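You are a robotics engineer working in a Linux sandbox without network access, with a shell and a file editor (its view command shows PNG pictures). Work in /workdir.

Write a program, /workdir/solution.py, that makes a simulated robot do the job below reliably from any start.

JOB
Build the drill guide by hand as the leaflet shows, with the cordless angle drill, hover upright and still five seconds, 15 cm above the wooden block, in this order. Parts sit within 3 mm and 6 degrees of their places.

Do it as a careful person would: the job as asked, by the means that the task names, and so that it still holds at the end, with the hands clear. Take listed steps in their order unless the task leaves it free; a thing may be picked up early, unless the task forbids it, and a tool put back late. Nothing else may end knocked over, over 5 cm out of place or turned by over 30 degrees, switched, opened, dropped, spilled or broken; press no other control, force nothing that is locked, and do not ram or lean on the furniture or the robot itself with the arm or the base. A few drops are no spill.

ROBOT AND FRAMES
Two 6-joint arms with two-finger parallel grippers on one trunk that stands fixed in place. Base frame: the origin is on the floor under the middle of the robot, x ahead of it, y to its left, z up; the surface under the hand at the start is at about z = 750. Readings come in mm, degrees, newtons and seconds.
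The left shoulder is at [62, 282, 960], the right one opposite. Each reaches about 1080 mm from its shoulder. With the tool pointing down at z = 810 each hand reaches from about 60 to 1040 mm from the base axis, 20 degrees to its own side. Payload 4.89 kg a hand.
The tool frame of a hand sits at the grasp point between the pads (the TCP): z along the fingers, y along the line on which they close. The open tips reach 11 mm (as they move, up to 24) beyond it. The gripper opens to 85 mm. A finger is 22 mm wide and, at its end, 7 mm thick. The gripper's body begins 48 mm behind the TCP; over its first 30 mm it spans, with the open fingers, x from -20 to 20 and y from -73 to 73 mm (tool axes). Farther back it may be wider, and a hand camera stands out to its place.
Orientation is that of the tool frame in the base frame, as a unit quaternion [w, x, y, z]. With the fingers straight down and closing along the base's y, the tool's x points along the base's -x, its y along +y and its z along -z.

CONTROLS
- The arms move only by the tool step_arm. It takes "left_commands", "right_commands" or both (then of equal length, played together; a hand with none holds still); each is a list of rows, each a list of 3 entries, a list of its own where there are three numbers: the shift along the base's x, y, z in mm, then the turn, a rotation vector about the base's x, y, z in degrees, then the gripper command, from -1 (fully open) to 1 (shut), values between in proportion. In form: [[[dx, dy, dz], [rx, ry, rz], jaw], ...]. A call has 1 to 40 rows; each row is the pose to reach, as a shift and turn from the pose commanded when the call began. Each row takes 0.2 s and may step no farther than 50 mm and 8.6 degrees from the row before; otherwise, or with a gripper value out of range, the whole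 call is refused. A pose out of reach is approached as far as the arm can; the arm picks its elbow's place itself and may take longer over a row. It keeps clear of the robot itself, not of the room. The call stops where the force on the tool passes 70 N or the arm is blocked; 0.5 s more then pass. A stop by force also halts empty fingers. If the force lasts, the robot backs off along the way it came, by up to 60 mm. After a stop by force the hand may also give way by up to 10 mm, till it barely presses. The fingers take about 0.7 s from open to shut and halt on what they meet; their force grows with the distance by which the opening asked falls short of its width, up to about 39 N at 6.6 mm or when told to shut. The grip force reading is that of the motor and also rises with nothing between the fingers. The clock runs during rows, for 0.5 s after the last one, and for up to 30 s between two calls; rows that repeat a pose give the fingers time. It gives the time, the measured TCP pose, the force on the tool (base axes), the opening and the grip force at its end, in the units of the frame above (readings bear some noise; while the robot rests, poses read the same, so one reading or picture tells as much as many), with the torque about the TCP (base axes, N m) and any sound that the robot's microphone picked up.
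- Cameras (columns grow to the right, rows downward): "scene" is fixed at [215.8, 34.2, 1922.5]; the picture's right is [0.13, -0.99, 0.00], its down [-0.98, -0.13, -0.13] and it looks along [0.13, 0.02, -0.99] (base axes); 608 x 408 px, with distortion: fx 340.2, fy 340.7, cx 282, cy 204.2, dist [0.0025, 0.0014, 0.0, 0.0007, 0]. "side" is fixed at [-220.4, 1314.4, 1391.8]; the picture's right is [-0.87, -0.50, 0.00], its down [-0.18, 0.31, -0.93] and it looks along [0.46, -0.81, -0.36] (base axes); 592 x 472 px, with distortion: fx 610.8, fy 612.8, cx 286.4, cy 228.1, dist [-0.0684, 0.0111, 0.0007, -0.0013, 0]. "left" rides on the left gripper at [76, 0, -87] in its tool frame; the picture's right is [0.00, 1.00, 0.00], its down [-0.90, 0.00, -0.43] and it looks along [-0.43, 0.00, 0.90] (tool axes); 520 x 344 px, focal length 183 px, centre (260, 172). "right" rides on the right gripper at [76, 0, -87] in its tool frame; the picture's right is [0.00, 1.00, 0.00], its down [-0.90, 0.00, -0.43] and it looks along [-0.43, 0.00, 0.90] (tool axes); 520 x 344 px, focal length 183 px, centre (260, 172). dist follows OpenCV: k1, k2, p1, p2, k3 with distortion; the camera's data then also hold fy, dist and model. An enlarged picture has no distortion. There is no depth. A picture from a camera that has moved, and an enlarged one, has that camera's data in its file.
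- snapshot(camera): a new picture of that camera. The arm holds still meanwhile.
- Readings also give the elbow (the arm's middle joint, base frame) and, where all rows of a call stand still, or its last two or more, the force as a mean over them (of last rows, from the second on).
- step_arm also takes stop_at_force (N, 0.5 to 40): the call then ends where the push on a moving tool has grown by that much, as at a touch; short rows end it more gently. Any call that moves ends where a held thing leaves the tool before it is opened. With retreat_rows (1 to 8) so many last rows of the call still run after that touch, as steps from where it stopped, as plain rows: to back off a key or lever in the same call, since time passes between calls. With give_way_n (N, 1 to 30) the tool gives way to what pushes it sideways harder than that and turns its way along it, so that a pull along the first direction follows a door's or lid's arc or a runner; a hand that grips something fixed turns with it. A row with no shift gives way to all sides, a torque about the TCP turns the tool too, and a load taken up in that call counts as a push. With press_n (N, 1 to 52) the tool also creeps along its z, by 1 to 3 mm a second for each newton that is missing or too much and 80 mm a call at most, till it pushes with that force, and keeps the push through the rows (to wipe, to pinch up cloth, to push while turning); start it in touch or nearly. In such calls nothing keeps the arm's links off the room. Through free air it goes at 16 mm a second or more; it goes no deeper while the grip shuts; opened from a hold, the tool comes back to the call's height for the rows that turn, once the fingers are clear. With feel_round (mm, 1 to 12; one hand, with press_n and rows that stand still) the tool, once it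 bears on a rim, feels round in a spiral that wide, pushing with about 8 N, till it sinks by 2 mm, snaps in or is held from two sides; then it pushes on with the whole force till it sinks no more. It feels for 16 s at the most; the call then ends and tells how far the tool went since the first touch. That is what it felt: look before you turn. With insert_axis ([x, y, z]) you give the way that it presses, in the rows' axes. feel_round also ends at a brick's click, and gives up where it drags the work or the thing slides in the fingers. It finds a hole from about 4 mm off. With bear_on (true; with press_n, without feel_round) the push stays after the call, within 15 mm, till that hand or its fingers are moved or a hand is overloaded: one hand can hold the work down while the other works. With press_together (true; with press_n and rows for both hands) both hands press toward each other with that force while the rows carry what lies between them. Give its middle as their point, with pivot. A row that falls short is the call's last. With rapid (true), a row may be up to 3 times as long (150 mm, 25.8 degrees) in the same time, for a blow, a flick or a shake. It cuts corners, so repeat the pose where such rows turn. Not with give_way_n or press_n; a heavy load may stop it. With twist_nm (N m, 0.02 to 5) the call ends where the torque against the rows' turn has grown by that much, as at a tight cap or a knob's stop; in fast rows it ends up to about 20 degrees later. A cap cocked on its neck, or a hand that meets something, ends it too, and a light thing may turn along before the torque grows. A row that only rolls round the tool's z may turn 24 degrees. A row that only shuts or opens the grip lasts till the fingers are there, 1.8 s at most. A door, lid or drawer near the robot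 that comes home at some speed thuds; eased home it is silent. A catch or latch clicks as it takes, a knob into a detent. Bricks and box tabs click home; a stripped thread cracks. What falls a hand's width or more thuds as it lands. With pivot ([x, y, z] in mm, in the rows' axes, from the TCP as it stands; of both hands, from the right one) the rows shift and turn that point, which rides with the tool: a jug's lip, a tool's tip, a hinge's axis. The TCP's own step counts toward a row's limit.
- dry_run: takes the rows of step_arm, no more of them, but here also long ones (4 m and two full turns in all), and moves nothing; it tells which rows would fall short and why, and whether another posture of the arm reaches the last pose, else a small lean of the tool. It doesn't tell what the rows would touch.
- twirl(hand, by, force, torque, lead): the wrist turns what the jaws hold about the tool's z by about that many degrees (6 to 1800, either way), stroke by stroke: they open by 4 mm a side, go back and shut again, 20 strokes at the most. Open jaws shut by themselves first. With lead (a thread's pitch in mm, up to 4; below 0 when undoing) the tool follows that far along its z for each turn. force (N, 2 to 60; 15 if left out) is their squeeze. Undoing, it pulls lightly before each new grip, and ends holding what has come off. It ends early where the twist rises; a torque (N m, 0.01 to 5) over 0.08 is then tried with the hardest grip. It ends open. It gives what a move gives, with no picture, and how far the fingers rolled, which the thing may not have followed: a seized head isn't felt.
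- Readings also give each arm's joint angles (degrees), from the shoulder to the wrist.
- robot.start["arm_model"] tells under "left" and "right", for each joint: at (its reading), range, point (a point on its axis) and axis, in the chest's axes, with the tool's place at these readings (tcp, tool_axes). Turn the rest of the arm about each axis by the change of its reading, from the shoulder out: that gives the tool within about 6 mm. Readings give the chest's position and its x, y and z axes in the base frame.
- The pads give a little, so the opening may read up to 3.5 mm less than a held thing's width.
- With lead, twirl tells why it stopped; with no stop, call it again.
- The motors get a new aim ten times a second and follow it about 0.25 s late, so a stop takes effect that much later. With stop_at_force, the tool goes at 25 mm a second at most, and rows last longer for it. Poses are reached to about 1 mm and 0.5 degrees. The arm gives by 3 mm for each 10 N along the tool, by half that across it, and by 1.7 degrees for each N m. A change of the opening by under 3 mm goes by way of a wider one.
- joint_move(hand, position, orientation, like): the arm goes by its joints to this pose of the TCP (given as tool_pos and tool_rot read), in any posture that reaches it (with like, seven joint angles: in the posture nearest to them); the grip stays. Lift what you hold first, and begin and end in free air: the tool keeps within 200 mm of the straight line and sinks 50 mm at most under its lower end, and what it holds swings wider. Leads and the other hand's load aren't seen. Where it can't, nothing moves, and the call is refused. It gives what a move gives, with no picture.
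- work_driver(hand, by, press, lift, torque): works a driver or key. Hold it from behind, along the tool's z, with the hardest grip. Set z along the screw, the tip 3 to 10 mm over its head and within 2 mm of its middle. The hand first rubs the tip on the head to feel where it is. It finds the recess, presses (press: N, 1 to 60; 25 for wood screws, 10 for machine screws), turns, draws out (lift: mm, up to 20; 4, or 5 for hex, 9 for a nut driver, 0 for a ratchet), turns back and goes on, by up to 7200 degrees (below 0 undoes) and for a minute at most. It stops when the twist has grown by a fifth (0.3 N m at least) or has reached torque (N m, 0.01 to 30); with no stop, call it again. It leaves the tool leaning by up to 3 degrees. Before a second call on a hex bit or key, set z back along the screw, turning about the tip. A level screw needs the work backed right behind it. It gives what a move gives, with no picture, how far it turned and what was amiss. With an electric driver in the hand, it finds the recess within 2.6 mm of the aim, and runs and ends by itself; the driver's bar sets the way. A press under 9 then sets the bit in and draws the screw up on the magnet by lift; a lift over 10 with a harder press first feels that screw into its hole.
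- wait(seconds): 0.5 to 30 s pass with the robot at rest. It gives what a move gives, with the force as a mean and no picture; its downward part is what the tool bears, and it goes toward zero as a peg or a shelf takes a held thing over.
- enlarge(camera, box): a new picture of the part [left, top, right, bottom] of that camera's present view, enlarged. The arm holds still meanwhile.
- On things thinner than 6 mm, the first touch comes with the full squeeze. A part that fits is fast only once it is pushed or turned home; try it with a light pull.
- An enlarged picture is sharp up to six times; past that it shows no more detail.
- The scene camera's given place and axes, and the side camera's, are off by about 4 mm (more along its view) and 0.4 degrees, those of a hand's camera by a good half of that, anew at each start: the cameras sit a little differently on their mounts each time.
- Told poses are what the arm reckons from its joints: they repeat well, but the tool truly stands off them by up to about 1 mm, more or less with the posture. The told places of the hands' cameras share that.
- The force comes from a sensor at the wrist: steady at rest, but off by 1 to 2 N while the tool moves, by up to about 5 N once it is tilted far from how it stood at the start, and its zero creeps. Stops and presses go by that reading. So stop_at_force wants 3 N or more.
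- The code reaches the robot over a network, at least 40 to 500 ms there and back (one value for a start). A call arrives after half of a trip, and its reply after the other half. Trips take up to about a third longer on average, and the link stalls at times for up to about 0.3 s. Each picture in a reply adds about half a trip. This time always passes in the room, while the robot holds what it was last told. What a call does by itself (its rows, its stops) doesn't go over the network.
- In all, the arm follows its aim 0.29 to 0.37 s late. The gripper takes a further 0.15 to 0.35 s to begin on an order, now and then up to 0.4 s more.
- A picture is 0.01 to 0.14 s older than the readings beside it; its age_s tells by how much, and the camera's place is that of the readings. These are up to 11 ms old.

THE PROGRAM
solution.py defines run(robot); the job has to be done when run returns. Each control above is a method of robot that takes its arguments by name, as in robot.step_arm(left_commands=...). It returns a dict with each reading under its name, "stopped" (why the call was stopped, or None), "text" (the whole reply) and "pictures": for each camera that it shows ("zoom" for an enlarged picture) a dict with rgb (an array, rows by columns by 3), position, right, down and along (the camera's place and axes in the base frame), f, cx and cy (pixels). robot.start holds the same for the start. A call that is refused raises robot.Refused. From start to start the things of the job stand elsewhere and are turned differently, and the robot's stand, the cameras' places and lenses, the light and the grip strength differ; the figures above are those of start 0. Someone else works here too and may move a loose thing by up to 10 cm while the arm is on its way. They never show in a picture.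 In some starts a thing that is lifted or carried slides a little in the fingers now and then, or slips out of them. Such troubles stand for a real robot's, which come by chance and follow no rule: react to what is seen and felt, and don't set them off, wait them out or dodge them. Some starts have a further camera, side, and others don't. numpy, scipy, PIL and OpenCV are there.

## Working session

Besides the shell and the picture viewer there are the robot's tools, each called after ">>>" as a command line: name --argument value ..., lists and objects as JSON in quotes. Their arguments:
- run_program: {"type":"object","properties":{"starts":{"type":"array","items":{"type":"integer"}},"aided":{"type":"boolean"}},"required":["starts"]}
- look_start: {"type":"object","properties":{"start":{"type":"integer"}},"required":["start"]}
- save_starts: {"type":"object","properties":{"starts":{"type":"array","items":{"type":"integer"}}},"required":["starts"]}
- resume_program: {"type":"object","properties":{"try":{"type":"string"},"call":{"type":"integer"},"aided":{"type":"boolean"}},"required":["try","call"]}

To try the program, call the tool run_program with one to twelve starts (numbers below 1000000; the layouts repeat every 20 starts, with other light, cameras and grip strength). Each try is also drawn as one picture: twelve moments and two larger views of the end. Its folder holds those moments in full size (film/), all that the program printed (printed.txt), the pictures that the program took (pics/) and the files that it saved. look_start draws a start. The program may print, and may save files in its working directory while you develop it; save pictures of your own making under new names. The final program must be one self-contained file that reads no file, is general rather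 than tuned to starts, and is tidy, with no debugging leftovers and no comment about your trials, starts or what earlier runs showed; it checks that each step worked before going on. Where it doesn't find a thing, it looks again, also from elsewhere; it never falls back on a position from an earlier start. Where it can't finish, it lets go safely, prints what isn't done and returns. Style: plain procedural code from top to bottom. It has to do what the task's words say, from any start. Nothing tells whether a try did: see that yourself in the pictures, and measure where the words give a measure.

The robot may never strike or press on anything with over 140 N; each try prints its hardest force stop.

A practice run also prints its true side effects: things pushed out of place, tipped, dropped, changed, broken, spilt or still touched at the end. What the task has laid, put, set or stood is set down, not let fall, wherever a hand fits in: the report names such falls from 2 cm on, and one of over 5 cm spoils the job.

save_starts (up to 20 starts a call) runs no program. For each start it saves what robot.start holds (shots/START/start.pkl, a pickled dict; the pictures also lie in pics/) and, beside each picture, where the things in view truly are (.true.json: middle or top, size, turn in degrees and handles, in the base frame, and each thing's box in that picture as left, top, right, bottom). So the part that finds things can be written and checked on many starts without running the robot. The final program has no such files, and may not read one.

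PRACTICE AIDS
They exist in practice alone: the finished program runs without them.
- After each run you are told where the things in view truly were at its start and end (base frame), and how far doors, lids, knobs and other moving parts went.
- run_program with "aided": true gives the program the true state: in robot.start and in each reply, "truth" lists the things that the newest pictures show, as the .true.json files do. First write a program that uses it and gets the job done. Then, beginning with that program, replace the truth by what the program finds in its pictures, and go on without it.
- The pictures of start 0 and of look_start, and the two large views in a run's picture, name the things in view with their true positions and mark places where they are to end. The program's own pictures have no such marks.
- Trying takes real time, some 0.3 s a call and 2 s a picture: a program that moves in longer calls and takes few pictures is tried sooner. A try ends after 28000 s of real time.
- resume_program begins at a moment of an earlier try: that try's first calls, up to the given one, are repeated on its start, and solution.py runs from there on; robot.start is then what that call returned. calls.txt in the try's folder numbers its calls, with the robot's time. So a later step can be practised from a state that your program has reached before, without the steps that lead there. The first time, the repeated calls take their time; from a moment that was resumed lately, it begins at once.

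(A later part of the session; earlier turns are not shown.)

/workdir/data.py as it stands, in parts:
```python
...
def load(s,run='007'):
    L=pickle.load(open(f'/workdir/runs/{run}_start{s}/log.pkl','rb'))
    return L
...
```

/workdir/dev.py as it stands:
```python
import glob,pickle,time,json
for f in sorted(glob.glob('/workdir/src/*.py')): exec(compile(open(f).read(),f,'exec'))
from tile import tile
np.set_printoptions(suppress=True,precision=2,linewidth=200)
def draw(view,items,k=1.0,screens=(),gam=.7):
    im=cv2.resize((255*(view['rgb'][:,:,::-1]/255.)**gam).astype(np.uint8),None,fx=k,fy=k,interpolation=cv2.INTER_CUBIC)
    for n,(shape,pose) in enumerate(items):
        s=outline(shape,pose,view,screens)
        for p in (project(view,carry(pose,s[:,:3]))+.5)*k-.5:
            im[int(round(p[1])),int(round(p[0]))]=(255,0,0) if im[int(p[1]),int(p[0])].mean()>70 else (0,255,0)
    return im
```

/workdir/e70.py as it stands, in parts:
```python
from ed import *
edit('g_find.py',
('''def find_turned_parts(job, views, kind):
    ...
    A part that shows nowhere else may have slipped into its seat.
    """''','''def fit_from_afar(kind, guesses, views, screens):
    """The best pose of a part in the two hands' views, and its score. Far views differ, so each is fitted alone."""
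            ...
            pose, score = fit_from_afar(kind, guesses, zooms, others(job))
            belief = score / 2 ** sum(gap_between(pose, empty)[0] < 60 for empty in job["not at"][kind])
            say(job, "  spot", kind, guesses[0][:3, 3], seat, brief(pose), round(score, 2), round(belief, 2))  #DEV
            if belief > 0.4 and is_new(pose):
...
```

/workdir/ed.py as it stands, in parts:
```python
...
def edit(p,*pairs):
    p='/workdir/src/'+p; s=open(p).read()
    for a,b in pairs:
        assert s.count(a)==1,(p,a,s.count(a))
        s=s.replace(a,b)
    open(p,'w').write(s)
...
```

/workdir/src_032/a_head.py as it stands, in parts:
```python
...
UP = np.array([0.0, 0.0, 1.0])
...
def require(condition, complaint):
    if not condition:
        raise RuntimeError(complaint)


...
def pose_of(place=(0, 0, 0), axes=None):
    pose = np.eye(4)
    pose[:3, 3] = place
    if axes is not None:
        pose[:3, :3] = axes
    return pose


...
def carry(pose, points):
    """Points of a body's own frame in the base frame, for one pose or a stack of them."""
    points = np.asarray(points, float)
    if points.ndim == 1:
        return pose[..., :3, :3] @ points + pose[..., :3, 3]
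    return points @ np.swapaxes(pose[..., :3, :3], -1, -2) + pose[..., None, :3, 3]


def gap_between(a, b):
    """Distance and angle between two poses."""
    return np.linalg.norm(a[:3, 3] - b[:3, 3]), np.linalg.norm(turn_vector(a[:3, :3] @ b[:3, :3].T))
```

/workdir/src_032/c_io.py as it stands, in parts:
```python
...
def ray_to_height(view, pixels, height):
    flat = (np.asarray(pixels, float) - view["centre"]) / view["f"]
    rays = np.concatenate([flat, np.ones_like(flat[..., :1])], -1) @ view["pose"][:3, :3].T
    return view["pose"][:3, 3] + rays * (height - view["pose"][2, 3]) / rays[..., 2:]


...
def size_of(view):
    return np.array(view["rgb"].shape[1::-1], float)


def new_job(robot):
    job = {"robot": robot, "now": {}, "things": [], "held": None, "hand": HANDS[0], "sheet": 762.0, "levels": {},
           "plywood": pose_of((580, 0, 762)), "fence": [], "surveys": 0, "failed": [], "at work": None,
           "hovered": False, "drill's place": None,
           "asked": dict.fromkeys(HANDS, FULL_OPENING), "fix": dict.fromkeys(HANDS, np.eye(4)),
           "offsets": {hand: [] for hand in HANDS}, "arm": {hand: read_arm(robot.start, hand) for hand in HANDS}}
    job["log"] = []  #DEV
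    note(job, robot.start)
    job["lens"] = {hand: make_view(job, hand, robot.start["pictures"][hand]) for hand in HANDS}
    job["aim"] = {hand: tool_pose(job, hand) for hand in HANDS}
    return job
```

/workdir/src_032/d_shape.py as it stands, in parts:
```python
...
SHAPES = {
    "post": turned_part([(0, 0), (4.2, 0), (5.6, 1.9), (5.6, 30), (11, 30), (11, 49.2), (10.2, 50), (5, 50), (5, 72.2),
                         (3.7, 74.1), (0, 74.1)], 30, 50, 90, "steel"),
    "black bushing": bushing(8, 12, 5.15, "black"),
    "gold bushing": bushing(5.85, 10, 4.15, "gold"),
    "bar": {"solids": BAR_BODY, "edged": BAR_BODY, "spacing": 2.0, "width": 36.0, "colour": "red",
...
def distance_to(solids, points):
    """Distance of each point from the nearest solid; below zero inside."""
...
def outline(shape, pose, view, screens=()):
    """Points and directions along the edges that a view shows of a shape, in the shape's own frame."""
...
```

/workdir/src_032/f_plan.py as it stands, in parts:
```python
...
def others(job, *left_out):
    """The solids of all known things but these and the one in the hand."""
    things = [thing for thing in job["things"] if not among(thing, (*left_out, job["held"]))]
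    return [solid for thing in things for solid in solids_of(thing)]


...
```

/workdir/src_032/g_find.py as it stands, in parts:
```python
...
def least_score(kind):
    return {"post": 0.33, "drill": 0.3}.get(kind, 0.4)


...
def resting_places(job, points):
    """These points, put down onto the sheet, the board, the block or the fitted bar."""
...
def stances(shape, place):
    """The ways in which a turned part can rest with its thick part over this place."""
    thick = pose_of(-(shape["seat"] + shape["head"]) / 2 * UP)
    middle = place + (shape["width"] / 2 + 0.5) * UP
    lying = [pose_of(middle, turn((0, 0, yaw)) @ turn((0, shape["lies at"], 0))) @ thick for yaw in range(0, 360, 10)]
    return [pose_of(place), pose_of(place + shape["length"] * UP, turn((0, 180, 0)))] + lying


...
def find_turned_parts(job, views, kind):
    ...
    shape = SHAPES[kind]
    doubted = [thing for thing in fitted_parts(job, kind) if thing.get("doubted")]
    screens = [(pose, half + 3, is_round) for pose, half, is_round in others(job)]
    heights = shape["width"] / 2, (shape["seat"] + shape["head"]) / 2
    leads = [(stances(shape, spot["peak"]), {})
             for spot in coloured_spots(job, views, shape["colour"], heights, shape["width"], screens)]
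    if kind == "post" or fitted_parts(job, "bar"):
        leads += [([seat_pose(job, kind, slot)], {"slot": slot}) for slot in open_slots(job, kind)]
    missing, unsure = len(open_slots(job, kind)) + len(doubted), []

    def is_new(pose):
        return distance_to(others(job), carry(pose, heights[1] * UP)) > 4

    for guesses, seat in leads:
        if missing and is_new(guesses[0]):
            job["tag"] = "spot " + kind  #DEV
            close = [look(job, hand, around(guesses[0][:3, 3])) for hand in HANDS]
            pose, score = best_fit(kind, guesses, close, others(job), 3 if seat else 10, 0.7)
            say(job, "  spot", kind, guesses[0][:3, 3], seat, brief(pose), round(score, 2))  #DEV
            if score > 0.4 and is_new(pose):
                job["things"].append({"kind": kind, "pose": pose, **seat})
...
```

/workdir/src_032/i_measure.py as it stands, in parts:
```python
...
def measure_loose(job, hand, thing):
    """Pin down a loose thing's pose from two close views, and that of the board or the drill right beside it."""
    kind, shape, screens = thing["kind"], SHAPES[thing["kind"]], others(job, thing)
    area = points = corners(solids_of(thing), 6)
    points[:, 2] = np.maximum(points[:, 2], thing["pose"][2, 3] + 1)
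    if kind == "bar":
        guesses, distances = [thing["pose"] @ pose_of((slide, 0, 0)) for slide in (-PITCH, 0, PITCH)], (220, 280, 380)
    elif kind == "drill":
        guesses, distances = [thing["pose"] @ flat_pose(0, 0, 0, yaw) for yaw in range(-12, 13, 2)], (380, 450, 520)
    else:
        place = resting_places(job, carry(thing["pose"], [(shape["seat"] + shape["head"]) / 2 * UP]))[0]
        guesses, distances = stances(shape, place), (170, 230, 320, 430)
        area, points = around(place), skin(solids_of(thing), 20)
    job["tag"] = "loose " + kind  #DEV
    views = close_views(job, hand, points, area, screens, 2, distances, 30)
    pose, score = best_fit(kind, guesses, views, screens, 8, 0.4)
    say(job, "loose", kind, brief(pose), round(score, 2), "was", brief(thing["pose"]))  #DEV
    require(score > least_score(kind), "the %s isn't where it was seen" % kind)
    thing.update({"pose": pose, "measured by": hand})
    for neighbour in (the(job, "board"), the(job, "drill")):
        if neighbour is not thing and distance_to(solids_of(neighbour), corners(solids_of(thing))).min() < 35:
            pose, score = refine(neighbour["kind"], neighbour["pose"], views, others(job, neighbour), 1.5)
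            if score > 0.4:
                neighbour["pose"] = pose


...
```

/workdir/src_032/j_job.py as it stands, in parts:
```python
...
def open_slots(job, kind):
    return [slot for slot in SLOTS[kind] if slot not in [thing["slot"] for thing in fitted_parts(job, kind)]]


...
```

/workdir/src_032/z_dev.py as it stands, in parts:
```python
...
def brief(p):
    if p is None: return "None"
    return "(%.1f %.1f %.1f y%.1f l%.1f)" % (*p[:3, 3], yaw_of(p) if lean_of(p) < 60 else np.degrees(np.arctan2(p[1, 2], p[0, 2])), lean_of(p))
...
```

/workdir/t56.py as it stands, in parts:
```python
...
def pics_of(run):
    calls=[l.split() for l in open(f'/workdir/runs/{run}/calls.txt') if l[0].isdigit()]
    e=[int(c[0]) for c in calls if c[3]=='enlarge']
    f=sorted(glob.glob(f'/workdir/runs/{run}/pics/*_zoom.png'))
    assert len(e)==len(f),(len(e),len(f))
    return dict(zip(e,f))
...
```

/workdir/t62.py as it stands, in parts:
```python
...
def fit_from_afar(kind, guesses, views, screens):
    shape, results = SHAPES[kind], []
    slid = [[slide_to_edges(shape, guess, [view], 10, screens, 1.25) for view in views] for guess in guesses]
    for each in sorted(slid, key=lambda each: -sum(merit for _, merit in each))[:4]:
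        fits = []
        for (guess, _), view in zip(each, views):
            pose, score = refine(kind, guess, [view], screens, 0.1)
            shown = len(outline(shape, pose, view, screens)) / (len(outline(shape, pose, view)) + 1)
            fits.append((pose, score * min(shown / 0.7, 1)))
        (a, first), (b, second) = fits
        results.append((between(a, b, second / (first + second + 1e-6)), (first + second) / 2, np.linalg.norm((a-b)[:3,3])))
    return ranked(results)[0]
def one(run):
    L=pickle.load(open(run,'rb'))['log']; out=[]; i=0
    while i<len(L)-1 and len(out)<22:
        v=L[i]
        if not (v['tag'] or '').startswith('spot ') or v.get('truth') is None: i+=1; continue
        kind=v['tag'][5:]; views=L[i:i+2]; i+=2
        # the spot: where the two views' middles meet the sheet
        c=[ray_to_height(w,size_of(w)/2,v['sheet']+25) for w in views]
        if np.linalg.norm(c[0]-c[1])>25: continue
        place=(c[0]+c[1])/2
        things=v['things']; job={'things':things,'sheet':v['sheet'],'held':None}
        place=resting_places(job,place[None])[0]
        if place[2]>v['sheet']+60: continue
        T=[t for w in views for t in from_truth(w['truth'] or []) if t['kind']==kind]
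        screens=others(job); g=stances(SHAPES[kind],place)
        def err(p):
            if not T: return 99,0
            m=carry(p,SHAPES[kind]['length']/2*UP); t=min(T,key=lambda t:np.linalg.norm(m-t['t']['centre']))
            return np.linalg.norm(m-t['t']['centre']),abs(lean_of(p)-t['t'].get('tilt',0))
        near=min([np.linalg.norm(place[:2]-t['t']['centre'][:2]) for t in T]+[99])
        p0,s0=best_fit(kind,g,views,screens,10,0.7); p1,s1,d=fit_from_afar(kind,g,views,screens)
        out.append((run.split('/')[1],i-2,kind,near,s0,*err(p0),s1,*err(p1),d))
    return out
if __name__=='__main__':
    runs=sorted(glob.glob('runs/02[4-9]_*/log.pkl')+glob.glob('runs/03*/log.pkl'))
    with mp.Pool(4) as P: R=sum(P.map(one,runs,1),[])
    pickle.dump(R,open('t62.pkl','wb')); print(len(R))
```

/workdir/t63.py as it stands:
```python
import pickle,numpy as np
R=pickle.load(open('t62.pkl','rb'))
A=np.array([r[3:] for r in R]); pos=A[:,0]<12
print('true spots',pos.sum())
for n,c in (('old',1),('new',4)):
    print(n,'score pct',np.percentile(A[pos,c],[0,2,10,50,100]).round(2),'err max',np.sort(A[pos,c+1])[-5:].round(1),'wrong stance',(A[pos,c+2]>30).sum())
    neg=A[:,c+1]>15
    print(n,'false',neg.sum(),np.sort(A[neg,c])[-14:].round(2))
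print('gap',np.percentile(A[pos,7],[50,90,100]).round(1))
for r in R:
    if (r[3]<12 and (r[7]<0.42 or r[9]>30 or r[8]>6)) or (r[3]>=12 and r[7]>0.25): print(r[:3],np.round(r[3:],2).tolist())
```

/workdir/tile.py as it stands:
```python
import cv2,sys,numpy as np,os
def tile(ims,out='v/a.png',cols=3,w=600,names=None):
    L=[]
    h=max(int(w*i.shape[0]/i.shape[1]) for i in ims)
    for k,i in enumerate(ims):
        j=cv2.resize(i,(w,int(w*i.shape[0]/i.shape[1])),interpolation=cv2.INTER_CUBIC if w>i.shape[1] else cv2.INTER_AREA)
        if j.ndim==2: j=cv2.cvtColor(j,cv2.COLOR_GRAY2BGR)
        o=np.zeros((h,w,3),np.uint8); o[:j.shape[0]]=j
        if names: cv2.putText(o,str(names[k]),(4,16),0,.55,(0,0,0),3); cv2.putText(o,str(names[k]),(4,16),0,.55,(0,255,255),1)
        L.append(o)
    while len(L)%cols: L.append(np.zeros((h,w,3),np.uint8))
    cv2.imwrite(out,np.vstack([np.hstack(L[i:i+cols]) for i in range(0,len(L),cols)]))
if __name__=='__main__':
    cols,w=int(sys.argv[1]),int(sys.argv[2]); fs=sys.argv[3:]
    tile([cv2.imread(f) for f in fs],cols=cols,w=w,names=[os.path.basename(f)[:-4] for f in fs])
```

```bash
cd /workdir && python e70.py && cat > e71.py <<'EOF'
from ed import *
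edit('g_find.py',
('''            belief = score / 2 ** sum(gap_between(pose, empty)[0] < 60 for empty in job["not at"][kind])
''','''            belief = score / 2 ** sum(gap_between(pose @ thick, empty @ thick)[0] < 30 for empty in job["not at"][kind])
'''),
('''    missing, unsure = len(open_slots(job, kind)) + len(doubted), []

    def is_new(pose):
        return distance_to(others(job), carry(pose, heights[1] * UP)) > 4
''','''    missing, unsure, thick = len(open_slots(job, kind)) + len(doubted), [], pose_of(heights[1] * UP)

    def is_new(pose):
        return distance_to(others(job), (pose @ thick)[:3, 3]) > 4
'''))
edit('i_measure.py',
('''    require(score > least_score(kind), "the %s isn't where it was seen" % kind)
''','''    if score < least_score(kind):
        job["not at"][kind].append(thing["pose"])
        raise RuntimeError("the %s isn't where it was seen" % kind)
'''))
edit('c_io.py',
('''           "hovered": False, "drill's place": None,
''','''           "hovered": False, "drill's place": None, "not at": {kind: [] for kind in SHAPES},
'''))
EOF
python e71.py && python - <<'EOF'
s=open('/workdir/t62.py').read()
a=s.index('def fit_from_afar'); b=s.index('def one')
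s=s[:a]+s[b:]
s=s.replace("p1,s1,d=fit_from_afar(kind,g,views,screens)","p1,s1=fit_from_afar(kind,g,views,screens); d=0").replace("mp.Pool(4)","mp.Pool(2)")
s=s.replace("glob.glob('runs/02[4-9]_*/log.pkl')","glob.glob('runs/02*/log.pkl')+glob.glob('runs/01[5-9]*/log.pkl')")
open('/workdir/t62.py','w').write(s)
EOF
OMP_NUM_THREADS=1 OPENBLAS_NUM_THREADS=1 timeout 570 python t62.py && python t63.py
```

```text
485
true spots 403
old score pct [0.26 0.3  0.4  0.61 0.79] err max [ 6.   6.3  6.5 13.8 17.3] wrong stance 2
old false 75 [0.36 0.39 0.42 0.43 0.43 0.44 0.44 0.45 0.46 0.47 0.51 0.83 0.92 0.95]
new score pct [0.24 0.46 0.52 0.62 0.8 ] err max [ 2.9  3.   3.   3.5 13.8] wrong stance 0
new false 76 [0.27 0.27 0.28 0.28 0.29 0.29 0.29 0.3  0.3  0.31 0.31 0.32 0.38 0.74]
gap [0. 0. 0.]
('018_start116', 40, 'post') [99.0, 0.22, 106.9, 96.38, 0.32, 112.42, 90.76, 0.0]
('018_start86', 30, 'gold bushing') [37.94, 0.92, 58.07, 94.67, 0.38, 57.91, 94.73, 0.0]
('018_start86', 34, 'gold bushing') [47.71, 0.83, 67.25, 94.07, 0.27, 39.12, 84.11, 0.0]
('018_start86', 36, 'gold bushing') [19.17, 0.2, 25.27, 76.99, 0.28, 24.87, 77.9, 0.0]
('020_start116', 26, 'black bushing') [99.0, 0.25, 199.07, 85.76, 0.26, 196.42, 84.46, 0.0]
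('020_start116', 28, 'black bushing') [99.0, 0.47, 275.8, 84.78, 0.31, 275.85, 84.72, 0.0]
('020_start71', 88, 'post') [23.08, 0.22, 24.7, 1.46, 0.25, 25.19, 2.36, 0.0]
('020_start86', 30, 'gold bushing') [37.11, 0.95, 58.39, 94.97, 0.74, 56.65, 90.88, 0.0]
('020_start86', 32, 'gold bushing') [14.48, 0.19, 24.31, 85.01, 0.3, 28.57, 71.1, 0.0]
('020_start86', 36, 'gold bushing') [19.48, 0.34, 3.88, 0.0, 0.36, 3.21, 0.0, 0.0]
('020_start86', 42, 'post') [28.03, 0.25, 25.08, 3.2, 0.27, 20.77, 0.77, 0.0]
('020_start86', 77, 'gold bushing') [13.17, 0.62, 1.46, 0.58, 0.42, 1.46, 0.57, 0.0]
('020_start86', 79, 'gold bushing') [31.18, 0.17, 47.85, 80.8, 0.28, 22.96, 87.75, 0.0]
('020_start86', 81, 'gold bushing') [10.88, 0.36, 13.84, 7.28, 0.24, 13.84, 7.43, 0.0]
('020_start86', 83, 'gold bushing') [16.49, 0.24, 23.73, 80.92, 0.29, 29.85, 70.88, 0.0]
('026_start116', 28, 'black bushing') [99.0, 0.46, 275.55, 84.78, 0.31, 275.56, 84.77, 0.0]
('026_start47', 71, 'gold bushing') [6.01, 0.6, 2.05, 1.38, 0.4, 2.07, 1.37, 0.0]
('026_start47', 87, 'gold bushing') [5.67, 0.27, 4.38, 1.86, 0.4, 1.94, 0.85, 0.0]
('027_start116', 28, 'black bushing') [99.0, 0.44, 276.44, 84.63, 0.29, 282.72, 84.82, 0.0]
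('027_start116', 40, 'post') [99.0, 0.16, 139.08, 92.85, 0.27, 139.07, 93.75, 0.0]
('027_start116', 81, 'gold bushing') [15.87, 0.12, 12.82, 77.02, 0.26, 6.61, 180.0, 0.0]
('034_start419', 26, 'black bushing') [99.0, 0.24, 108.78, 85.78, 0.27, 113.03, 84.25, 0.0]
('034_start419', 28, 'black bushing') [99.0, 0.43, 231.29, 81.52, 0.29, 214.02, 84.52, 0.0]
('034_start419', 38, 'gold bushing') [16.93, 0.41, 2.43, 0.0, 0.39, 3.33, 0.0, 0.0]
('034_start419', 90, 'black bushing') [99.0, 0.45, 235.07, 84.95, 0.3, 235.1, 84.88, 0.0]
```

```bash
cd /workdir && cat > t64.py <<'EOF'
from dev import *
L=pickle.load(open('runs/020_start86/log.pkl','rb'))['log']; ims=[]
for i in (30,81):
    views=L[i:i+2]; v=L[i]; kind=v['tag'][5:]
    c=[ray_to_height(w,size_of(w)/2,v['sheet']+25) for w in views]
    job={'things':v['things'],'sheet':v['sheet'],'held':None}
    place=resting_places(job,((c[0]+c[1])/2)[None])[0]
    p,s=fit_from_afar(kind,stances(SHAPES[kind],place),views,others(job)); print(brief(p),s,[(len(outline(SHAPES[kind],p,w,others(job))),len(outline(SHAPES[kind],p,w))) for w in views],[(t['name'],t['centre']) for t in v['truth']])
    ims+=[draw(w,[(SHAPES[kind],p)],480/520,others(job)) for w in views]
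tile(ims,cols=4,w=480,names=list('abcd'))
EOF
python t64.py
```

```text
(563.1 196.4 770.8 y-166.5 l90.9) 0.7409939437481525 [(68, 147), (0, 170)] [('guide post', [484.0, -34.0, 799.0]), ('guide post', [501.0, 114.0, 773.0]), ('guide bar', [320.0, 44.0, 781.0]), ('gold drill bushing', [490.0, 192.0, 779.0]), ('black drill bushing', [500.0, 16.0, 779.0]), ('gold drill bushing', [691.0, -31.0, 779.0]), ('cordless angle drill', [728.0, 62.0, 956.0]), ('wooden block', [701.0, 246.0, 806.0]), ('gold drill bit', [755.0, 5.0, 1074.0]), ('drill chuck', [737.0, 44.0, 1074.0]), ('drill direction switch', [725.0, 70.0, 974.0]), ('drill trigger', [730.0, 58.0, 941.0])]
(695.0 -65.0 769.2 y128.2 l86.4) 0.23952674354449874 [(145, 181), (0, 144)] [('guide post', [484.0, -34.0, 799.0]), ('guide post', [501.0, 114.0, 773.0]), ('guide bar', [320.0, 44.0, 781.0]), ('gold drill bushing', [490.0, 192.0, 779.0]), ('black drill bushing', [500.0, 16.0, 779.0]), ('gold drill bushing', [671.0, -47.0, 771.0]), ('cordless angle drill', [637.0, 99.0, 956.0]), ('wooden block', [701.0, 246.0, 806.0]), ('gold drill bit', [648.0, 37.0, 1074.0]), ('drill chuck', [641.0, 79.0, 1074.0]), ('drill direction switch', [636.0, 107.0, 974.0]), ('drill trigger', [638.0, 95.0, 941.0])]
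```

View /workdir/v/a.png

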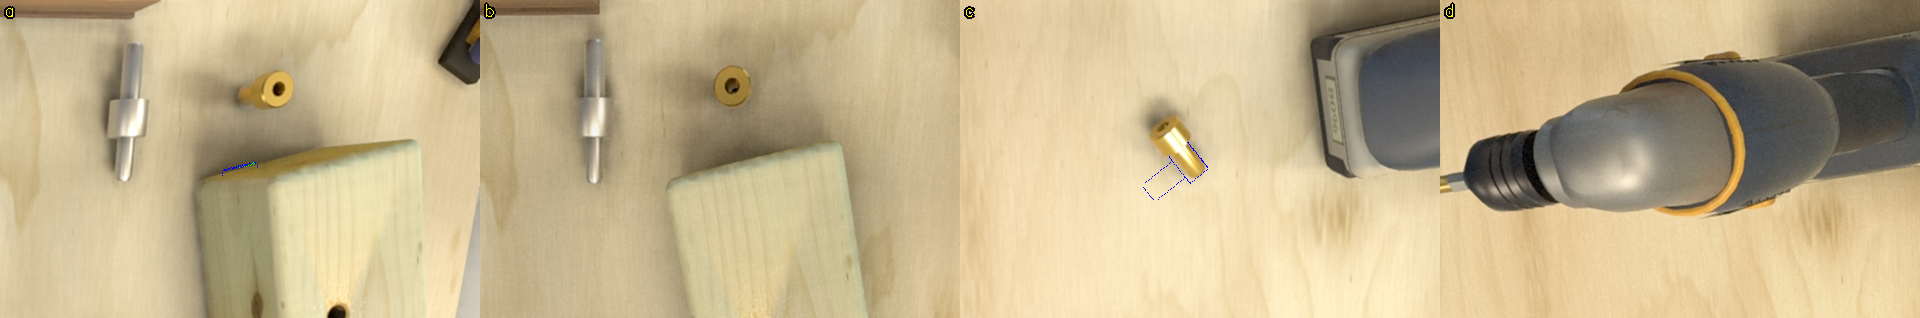

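```bash
cd /workdir && sed -i 's/slide_to_edges(shape, guess, \[view\], 10, screens, 1.25)/slide_to_edges(shape, guess, [view], 15, screens, 1.25)/' src/g_find.py && sed -i 's/p0,s0=best_fit(kind,g,views,screens,10,0.7); p1,s1=fit_from_afar(kind,g,views,screens)/p0,s0=p1,s1=fit_from_afar(kind,g,views,screens)/' t62.py && time OMP_NUM_THREADS=1 OPENBLAS_NUM_THREADS=1 timeout 570 python t62.py && python t63.py | tail -n +4
```

```text
485
new score pct [0.4  0.46 0.52 0.62 0.8 ] err max [2.8 2.9 3.  3.  3.5] wrong stance 0
new false 56 [0.29 0.3  0.3  0.3  0.31 0.31 0.32 0.32 0.32 0.33 0.33 0.36 0.37 0.4 ]
gap [0. 0. 0.]
('018_start116', 40, 'post') [99.0, 0.32, 124.93, 93.49, 0.32, 124.93, 93.49, 0.0]
('018_start86', 30, 'gold bushing') [37.94, 0.29, 25.59, 84.39, 0.29, 25.59, 84.39, 0.0]
('018_start86', 32, 'gold bushing') [14.36, 0.62, 2.19, 0.0, 0.62, 2.19, 0.0, 0.0]
('018_start86', 34, 'gold bushing') [47.71, 0.36, 64.47, 95.0, 0.36, 64.47, 95.0, 0.0]
('018_start86', 36, 'gold bushing') [19.17, 0.43, 2.66, 0.0, 0.43, 2.66, 0.0, 0.0]
('019_start116', 34, 'post') [99.0, 0.25, 138.86, 93.43, 0.25, 138.86, 93.43, 0.0]
('020_start116', 26, 'black bushing') [99.0, 0.33, 199.03, 83.28, 0.33, 199.03, 83.28, 0.0]
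('020_start116', 28, 'black bushing') [99.0, 0.32, 271.31, 87.38, 0.32, 271.31, 87.38, 0.0]
('020_start116', 38, 'post') [99.0, 0.26, 139.0, 93.57, 0.26, 139.0, 93.57, 0.0]
('020_start116', 42, 'post') [88.84, 0.26, 89.35, 179.99, 0.26, 89.35, 179.99, 0.0]
('020_start71', 94, 'post') [25.5, 0.29, 11.14, 0.72, 0.29, 11.14, 0.72, 0.0]
('020_start86', 32, 'gold bushing') [14.48, 0.6, 1.85, 0.0, 0.6, 1.85, 0.0, 0.0]
('020_start86', 36, 'gold bushing') [19.48, 0.65, 1.27, 0.0, 0.65, 1.27, 0.0, 0.0]
('020_start86', 48, 'post') [29.09, 0.3, 13.07, 2.79, 0.3, 13.07, 2.79, 0.0]
('020_start86', 77, 'gold bushing') [13.17, 0.42, 1.46, 0.57, 0.42, 1.46, 0.57, 0.0]
('020_start86', 81, 'gold bushing') [10.88, 0.41, 1.48, 0.54, 0.41, 1.48, 0.54, 0.0]
('020_start86', 83, 'gold bushing') [16.49, 0.47, 0.84, 0.0, 0.47, 0.84, 0.0, 0.0]
('026_start116', 26, 'black bushing') [99.0, 0.31, 225.13, 75.23, 0.31, 225.13, 75.23, 0.0]
('026_start116', 28, 'black bushing') [99.0, 0.31, 275.56, 84.77, 0.31, 275.56, 84.77, 0.0]
('026_start116', 40, 'post') [99.0, 0.3, 138.69, 94.05, 0.3, 138.69, 94.05, 0.0]
('026_start116', 42, 'post') [85.96, 0.27, 89.41, 179.99, 0.27, 89.41, 179.99, 0.0]
('026_start116', 46, 'post') [99.0, 0.33, 125.54, 94.53, 0.33, 125.54, 94.53, 0.0]
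('026_start116', 75, 'gold bushing') [19.82, 0.64, 1.03, 0.0, 0.64, 1.03, 0.0, 0.0]
('026_start116', 77, 'gold bushing') [18.48, 0.33, 1.38, 0.0, 0.33, 1.38, 0.0, 0.0]
('026_start47', 71, 'gold bushing') [6.01, 0.4, 2.07, 1.37, 0.4, 2.07, 1.37, 0.0]
('026_start47', 87, 'gold bushing') [5.67, 0.4, 1.94, 0.85, 0.4, 1.94, 0.85, 0.0]
('027_start116', 26, 'black bushing') [99.0, 0.4, 225.95, 79.2, 0.4, 225.95, 79.2, 0.0]
('027_start116', 28, 'black bushing') [99.0, 0.32, 271.91, 87.2, 0.32, 271.91, 87.2, 0.0]
('027_start116', 40, 'post') [99.0, 0.27, 137.07, 90.97, 0.27, 137.07, 90.97, 0.0]
('027_start116', 42, 'post') [86.56, 0.26, 89.25, 179.99, 0.26, 89.25, 179.99, 0.0]
('027_start116', 46, 'post') [22.57, 0.3, 0.82, 0.0, 0.3, 0.82, 0.0, 0.0]
('027_start116', 81, 'gold bushing') [15.87, 0.61, 1.79, 0.0, 0.61, 1.79, 0.0, 0.0]
('027_start116', 83, 'gold bushing') [17.66, 0.32, 0.93, 0.0, 0.32, 0.93, 0.0, 0.0]
('027_start116', 91, 'post') [20.24, 0.29, 3.45, 0.0, 0.29, 3.45, 0.0, 0.0]
('034_start419', 26, 'black bushing') [99.0, 0.37, 116.25, 80.51, 0.37, 116.25, 80.51, 0.0]
('034_start419', 28, 'black bushing') [99.0, 0.3, 238.8, 86.28, 0.3, 238.8, 86.28, 0.0]
('034_start419', 34, 'gold bushing') [19.73, 0.39, 2.43, 0.0, 0.39, 2.43, 0.0, 0.0]
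('034_start419', 38, 'gold bushing') [16.93, 0.69, 0.17, 0.0, 0.69, 0.17, 0.0, 0.0]
('034_start419', 48, 'post') [19.89, 0.39, 2.4, 0.0, 0.39, 2.4, 0.0, 0.0]
('034_start419', 52, 'post') [21.22, 0.61, 0.61, 0.0, 0.61, 0.61, 0.0, 0.0]
('034_start419', 90, 'black bushing') [99.0, 0.3, 235.1, 84.88, 0.3, 235.1, 84.88, 0.0]
('034_start419', 96, 'gold bushing') [17.88, 0.51, 1.16, 0.01, 0.51, 1.16, 0.01, 0.0]
('034_start419', 100, 'gold bushing') [20.14, 0.62, 1.41, 0.0, 0.62, 1.41, 0.0, 0.0]
real	5m13.632s
user	10m9.034s
sys	0m3.794s
```

```bash
cd /workdir && ls runs/033_start413 && cat runs/033_start413/printed.txt | head -20 && grep -n -i "70\b.*N\|passed\|force on" runs/033_start413/calls.txt | cut -c1-260 | head; wc -l runs/033_start413/calls.txt; sed -n 1,5p runs/033_start413/calls.txt | cut -c1-200
```

```text
calls.txt
film
film.png
pics
printed.txt
solution.py
Trouble: the bar slipped out
Trouble: the gold bushing has been moved
Trouble: the fingers missed the gold bushing
The guide is built, and the drill has hovered over the block.
130:130 370.0 s enlarge
170:170 468.0 s enlarge
241:241 670.9 s enlarge
270:270 759.4 s enlarge
275:275 770.2 s enlarge
317 runs/033_start413/calls.txt
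1 3.9 s step_arm
2 4.2 s enlarge
3 7.4 s step_arm
4 7.7 s enlarge
5 11.3 s step_arm
```

```bash
cd /workdir && cat t56.py; ls runs/033_start413/pics | grep png | sed 's/_zoom.png//' | tr '\n' ' '; grep -v "step_arm$\|enlarge$" runs/033_start413/calls.txt | cut -c1-220
```

```text
import sys,glob,json,numpy as np
def pics_of(run):
    calls=[l.split() for l in open(f'/workdir/runs/{run}/calls.txt') if l[0].isdigit()]
    e=[int(c[0]) for c in calls if c[3]=='enlarge']
    f=sorted(glob.glob(f'/workdir/runs/{run}/pics/*_zoom.png'))
    assert len(e)==len(f),(len(e),len(f))
    return dict(zip(e,f))
if __name__=='__main__':
    from tile import *
    P=pics_of(sys.argv[1]); ks=[int(a) for a in sys.argv[2:]] if '-' not in sys.argv[2] else [k for k in P if int(sys.argv[2].split('-')[0])<=k<=int(sys.argv[2].split('-')[1])]
    tile([cv2.imread(P[k]) for k in ks],cols=4,w=400,names=ks)
000_left.png 000_right.png 000_scene.png 000_side.png 002 005 007 010 015 017 020 022 025 027 030 035 037 040 042 045 047 050 053 055 058 060 061 063 064 065 066 067 068 069 070 072 076 079 082 086 088 091 093 099 101 104 108 111 113 116 118 124 126 128 132 135 138 140 142 150 153 155 157 158 160 161 162 163 164 167 170 173 176 178 181 183 188 190 193 196 199 202 204 206 211 214 216 219 222 224 227 229 234 236 238 242 246 248 250 252 253 255 258 260 265 273 275 278 280 281 282 285 287 291 294 296 299 306 308 312 315 317 320 322 327 329 331 334 336 340 341 344 346 348 350 352 356 360 361 305 852.0 s wait
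```

View /workdir/runs/033_start413/film.png

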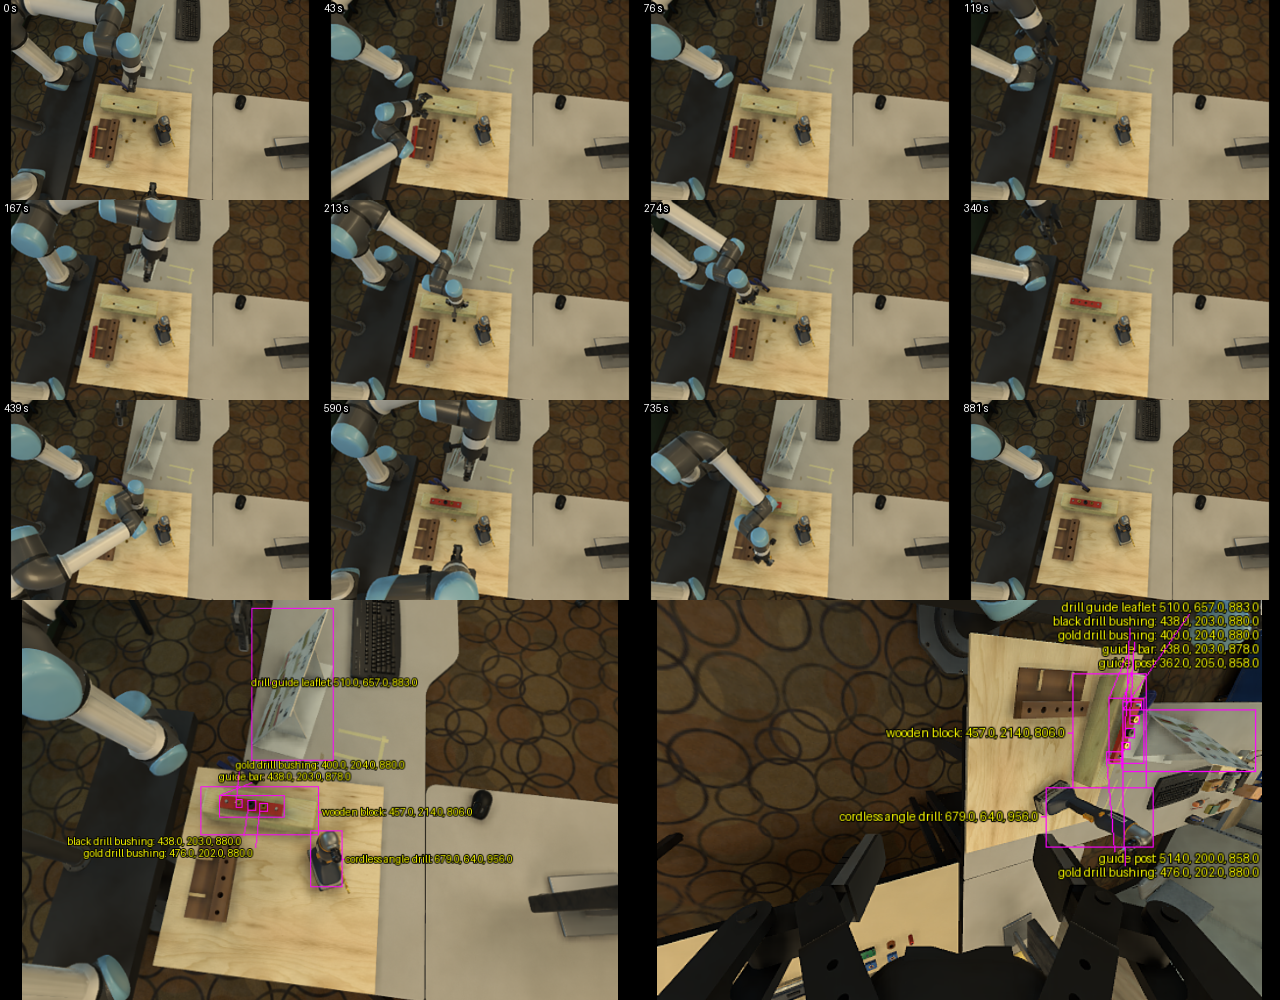

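```bash
cd /workdir && sed -n 100,152p runs/033_start413/calls.txt | awk '{printf "%s:%s:%s ", $1,$2,substr($4,1,1)}'; python t56.py 033_start413 104-152
```

```text
100:280.0:s 101:280.3:e 102:285.9:s 103:286.3:e 104:289.7:s 105:296.1:s 106:296.4:e 107:300.3:s 108:303.1:s 109:303.4:e 110:306.4:s 111:306.6:e 112:314.7:s 113:315.0:e 114:320.3:s 115:320.6:e 116:322.8:s 117:325.3:s 118:330.9:s 119:331.9:s 120:334.7:s 121:339.6:s 122:339.9:e 123:345.1:s 124:345.4:e 125:348.7:s 126:349.0:e 127:352.8:s 128:353.1:e 129:369.6:e 130:370.0:e 131:371.9:e 132:372.3:e 133:373.8:e 134:374.2:e 135:384.4:s 136:388.4:s 137:388.7:e 138:392.0:s 139:392.3:e 140:396.8:s 141:399.6:s 142:399.9:e 143:403.8:s 144:406.8:s 145:407.1:e 146:410.0:s 147:410.3:e 148:414.4:s 149:414.8:e 150:417.7:s 151:418.0:e 152:420.3:s 
```

View /workdir/v/a.png

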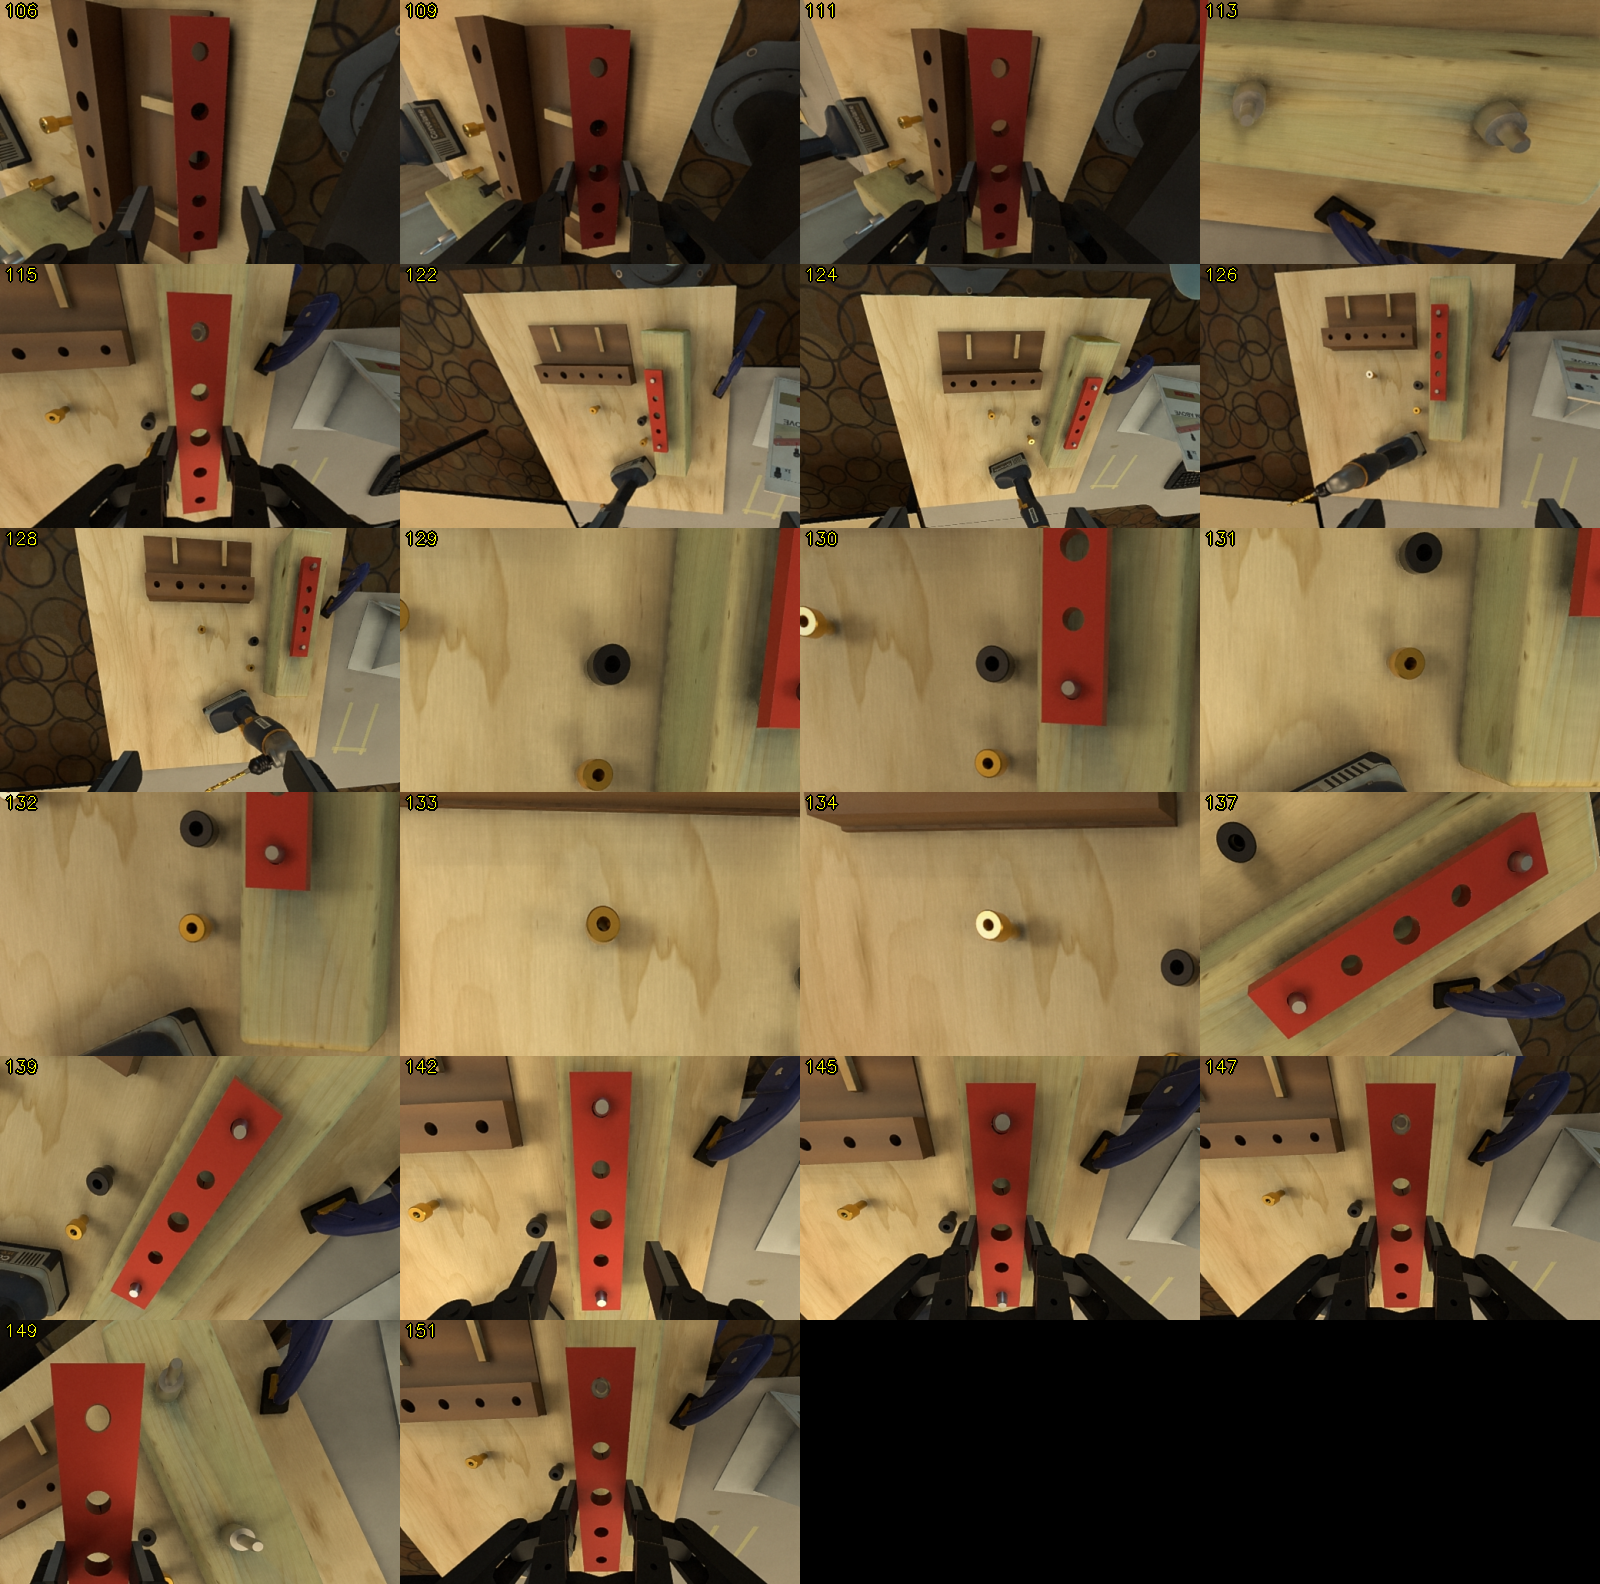

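```bash
cd /workdir && sed -n 152,262p runs/033_start413/calls.txt | awk '{printf "%s:%s:%s ", $1,$2,substr($4,1,1)}'; python t56.py 033_start413 156-226
```

```text
152:420.3:s 153:424.0:s 154:426.9:s 155:429.3:s 156:429.6:e 157:434.6:s 158:434.9:e 159:439.0:s 160:439.3:e 161:443.5:s 162:451.6:s 163:451.9:e 164:455.8:s 165:459.0:s 166:459.3:e 167:462.2:s 168:462.5:e 169:467.7:s 170:468.0:e 171:470.7:s 172:471.0:e 173:473.2:s 174:476.5:s 175:479.5:s 176:481.9:s 177:482.2:e 178:492.4:s 179:492.7:e 180:496.9:s 181:497.2:e 182:501.3:s 183:504.1:s 184:504.4:e 185:508.3:s 186:511.5:s 187:511.8:e 188:514.8:s 189:515.0:e 190:519.6:s 191:519.9:e 192:522.9:s 193:523.1:e 194:525.3:s 195:529.1:s 196:532.4:s 197:534.7:s 198:535.0:e 199:540.2:s 200:540.5:e 201:545.7:s 202:546.0:e 203:550.2:s 204:553.8:s 205:554.1:e 206:556.7:s 207:559.5:s 208:564.6:s 209:564.9:e 210:568.4:s 211:568.7:e 212:572.2:s 213:572.5:e 214:575.7:s 215:576.0:e 216:589.6:e 217:590.0:e 218:598.1:s 219:603.1:s 220:603.4:e 221:610.0:s 222:610.3:e 223:614.3:s 224:621.5:s 225:625.9:s 226:626.2:e 227:630.2:s 228:633.7:s 229:636.5:s 230:638.9:s 231:641.3:s 232:643.5:s 233:648.9:s 234:649.2:e 235:652.6:s 236:652.9:e 237:656.7:s 238:657.0:e 239:660.4:s 240:660.7:e 241:670.9:e 242:671.3:e 243:677.3:s 244:681.5:s 245:681.8:e 246:686.0:s 247:686.3:e 248:690.3:s 249:694.8:s 250:695.1:e 251:699.0:s 252:702.2:s 253:702.5:e 254:705.4:s 255:705.7:e 256:713.5:s 257:717.9:s 258:718.2:e 259:721.6:s 260:723.9:s 261:726.7:s 262:729.1:s 
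```

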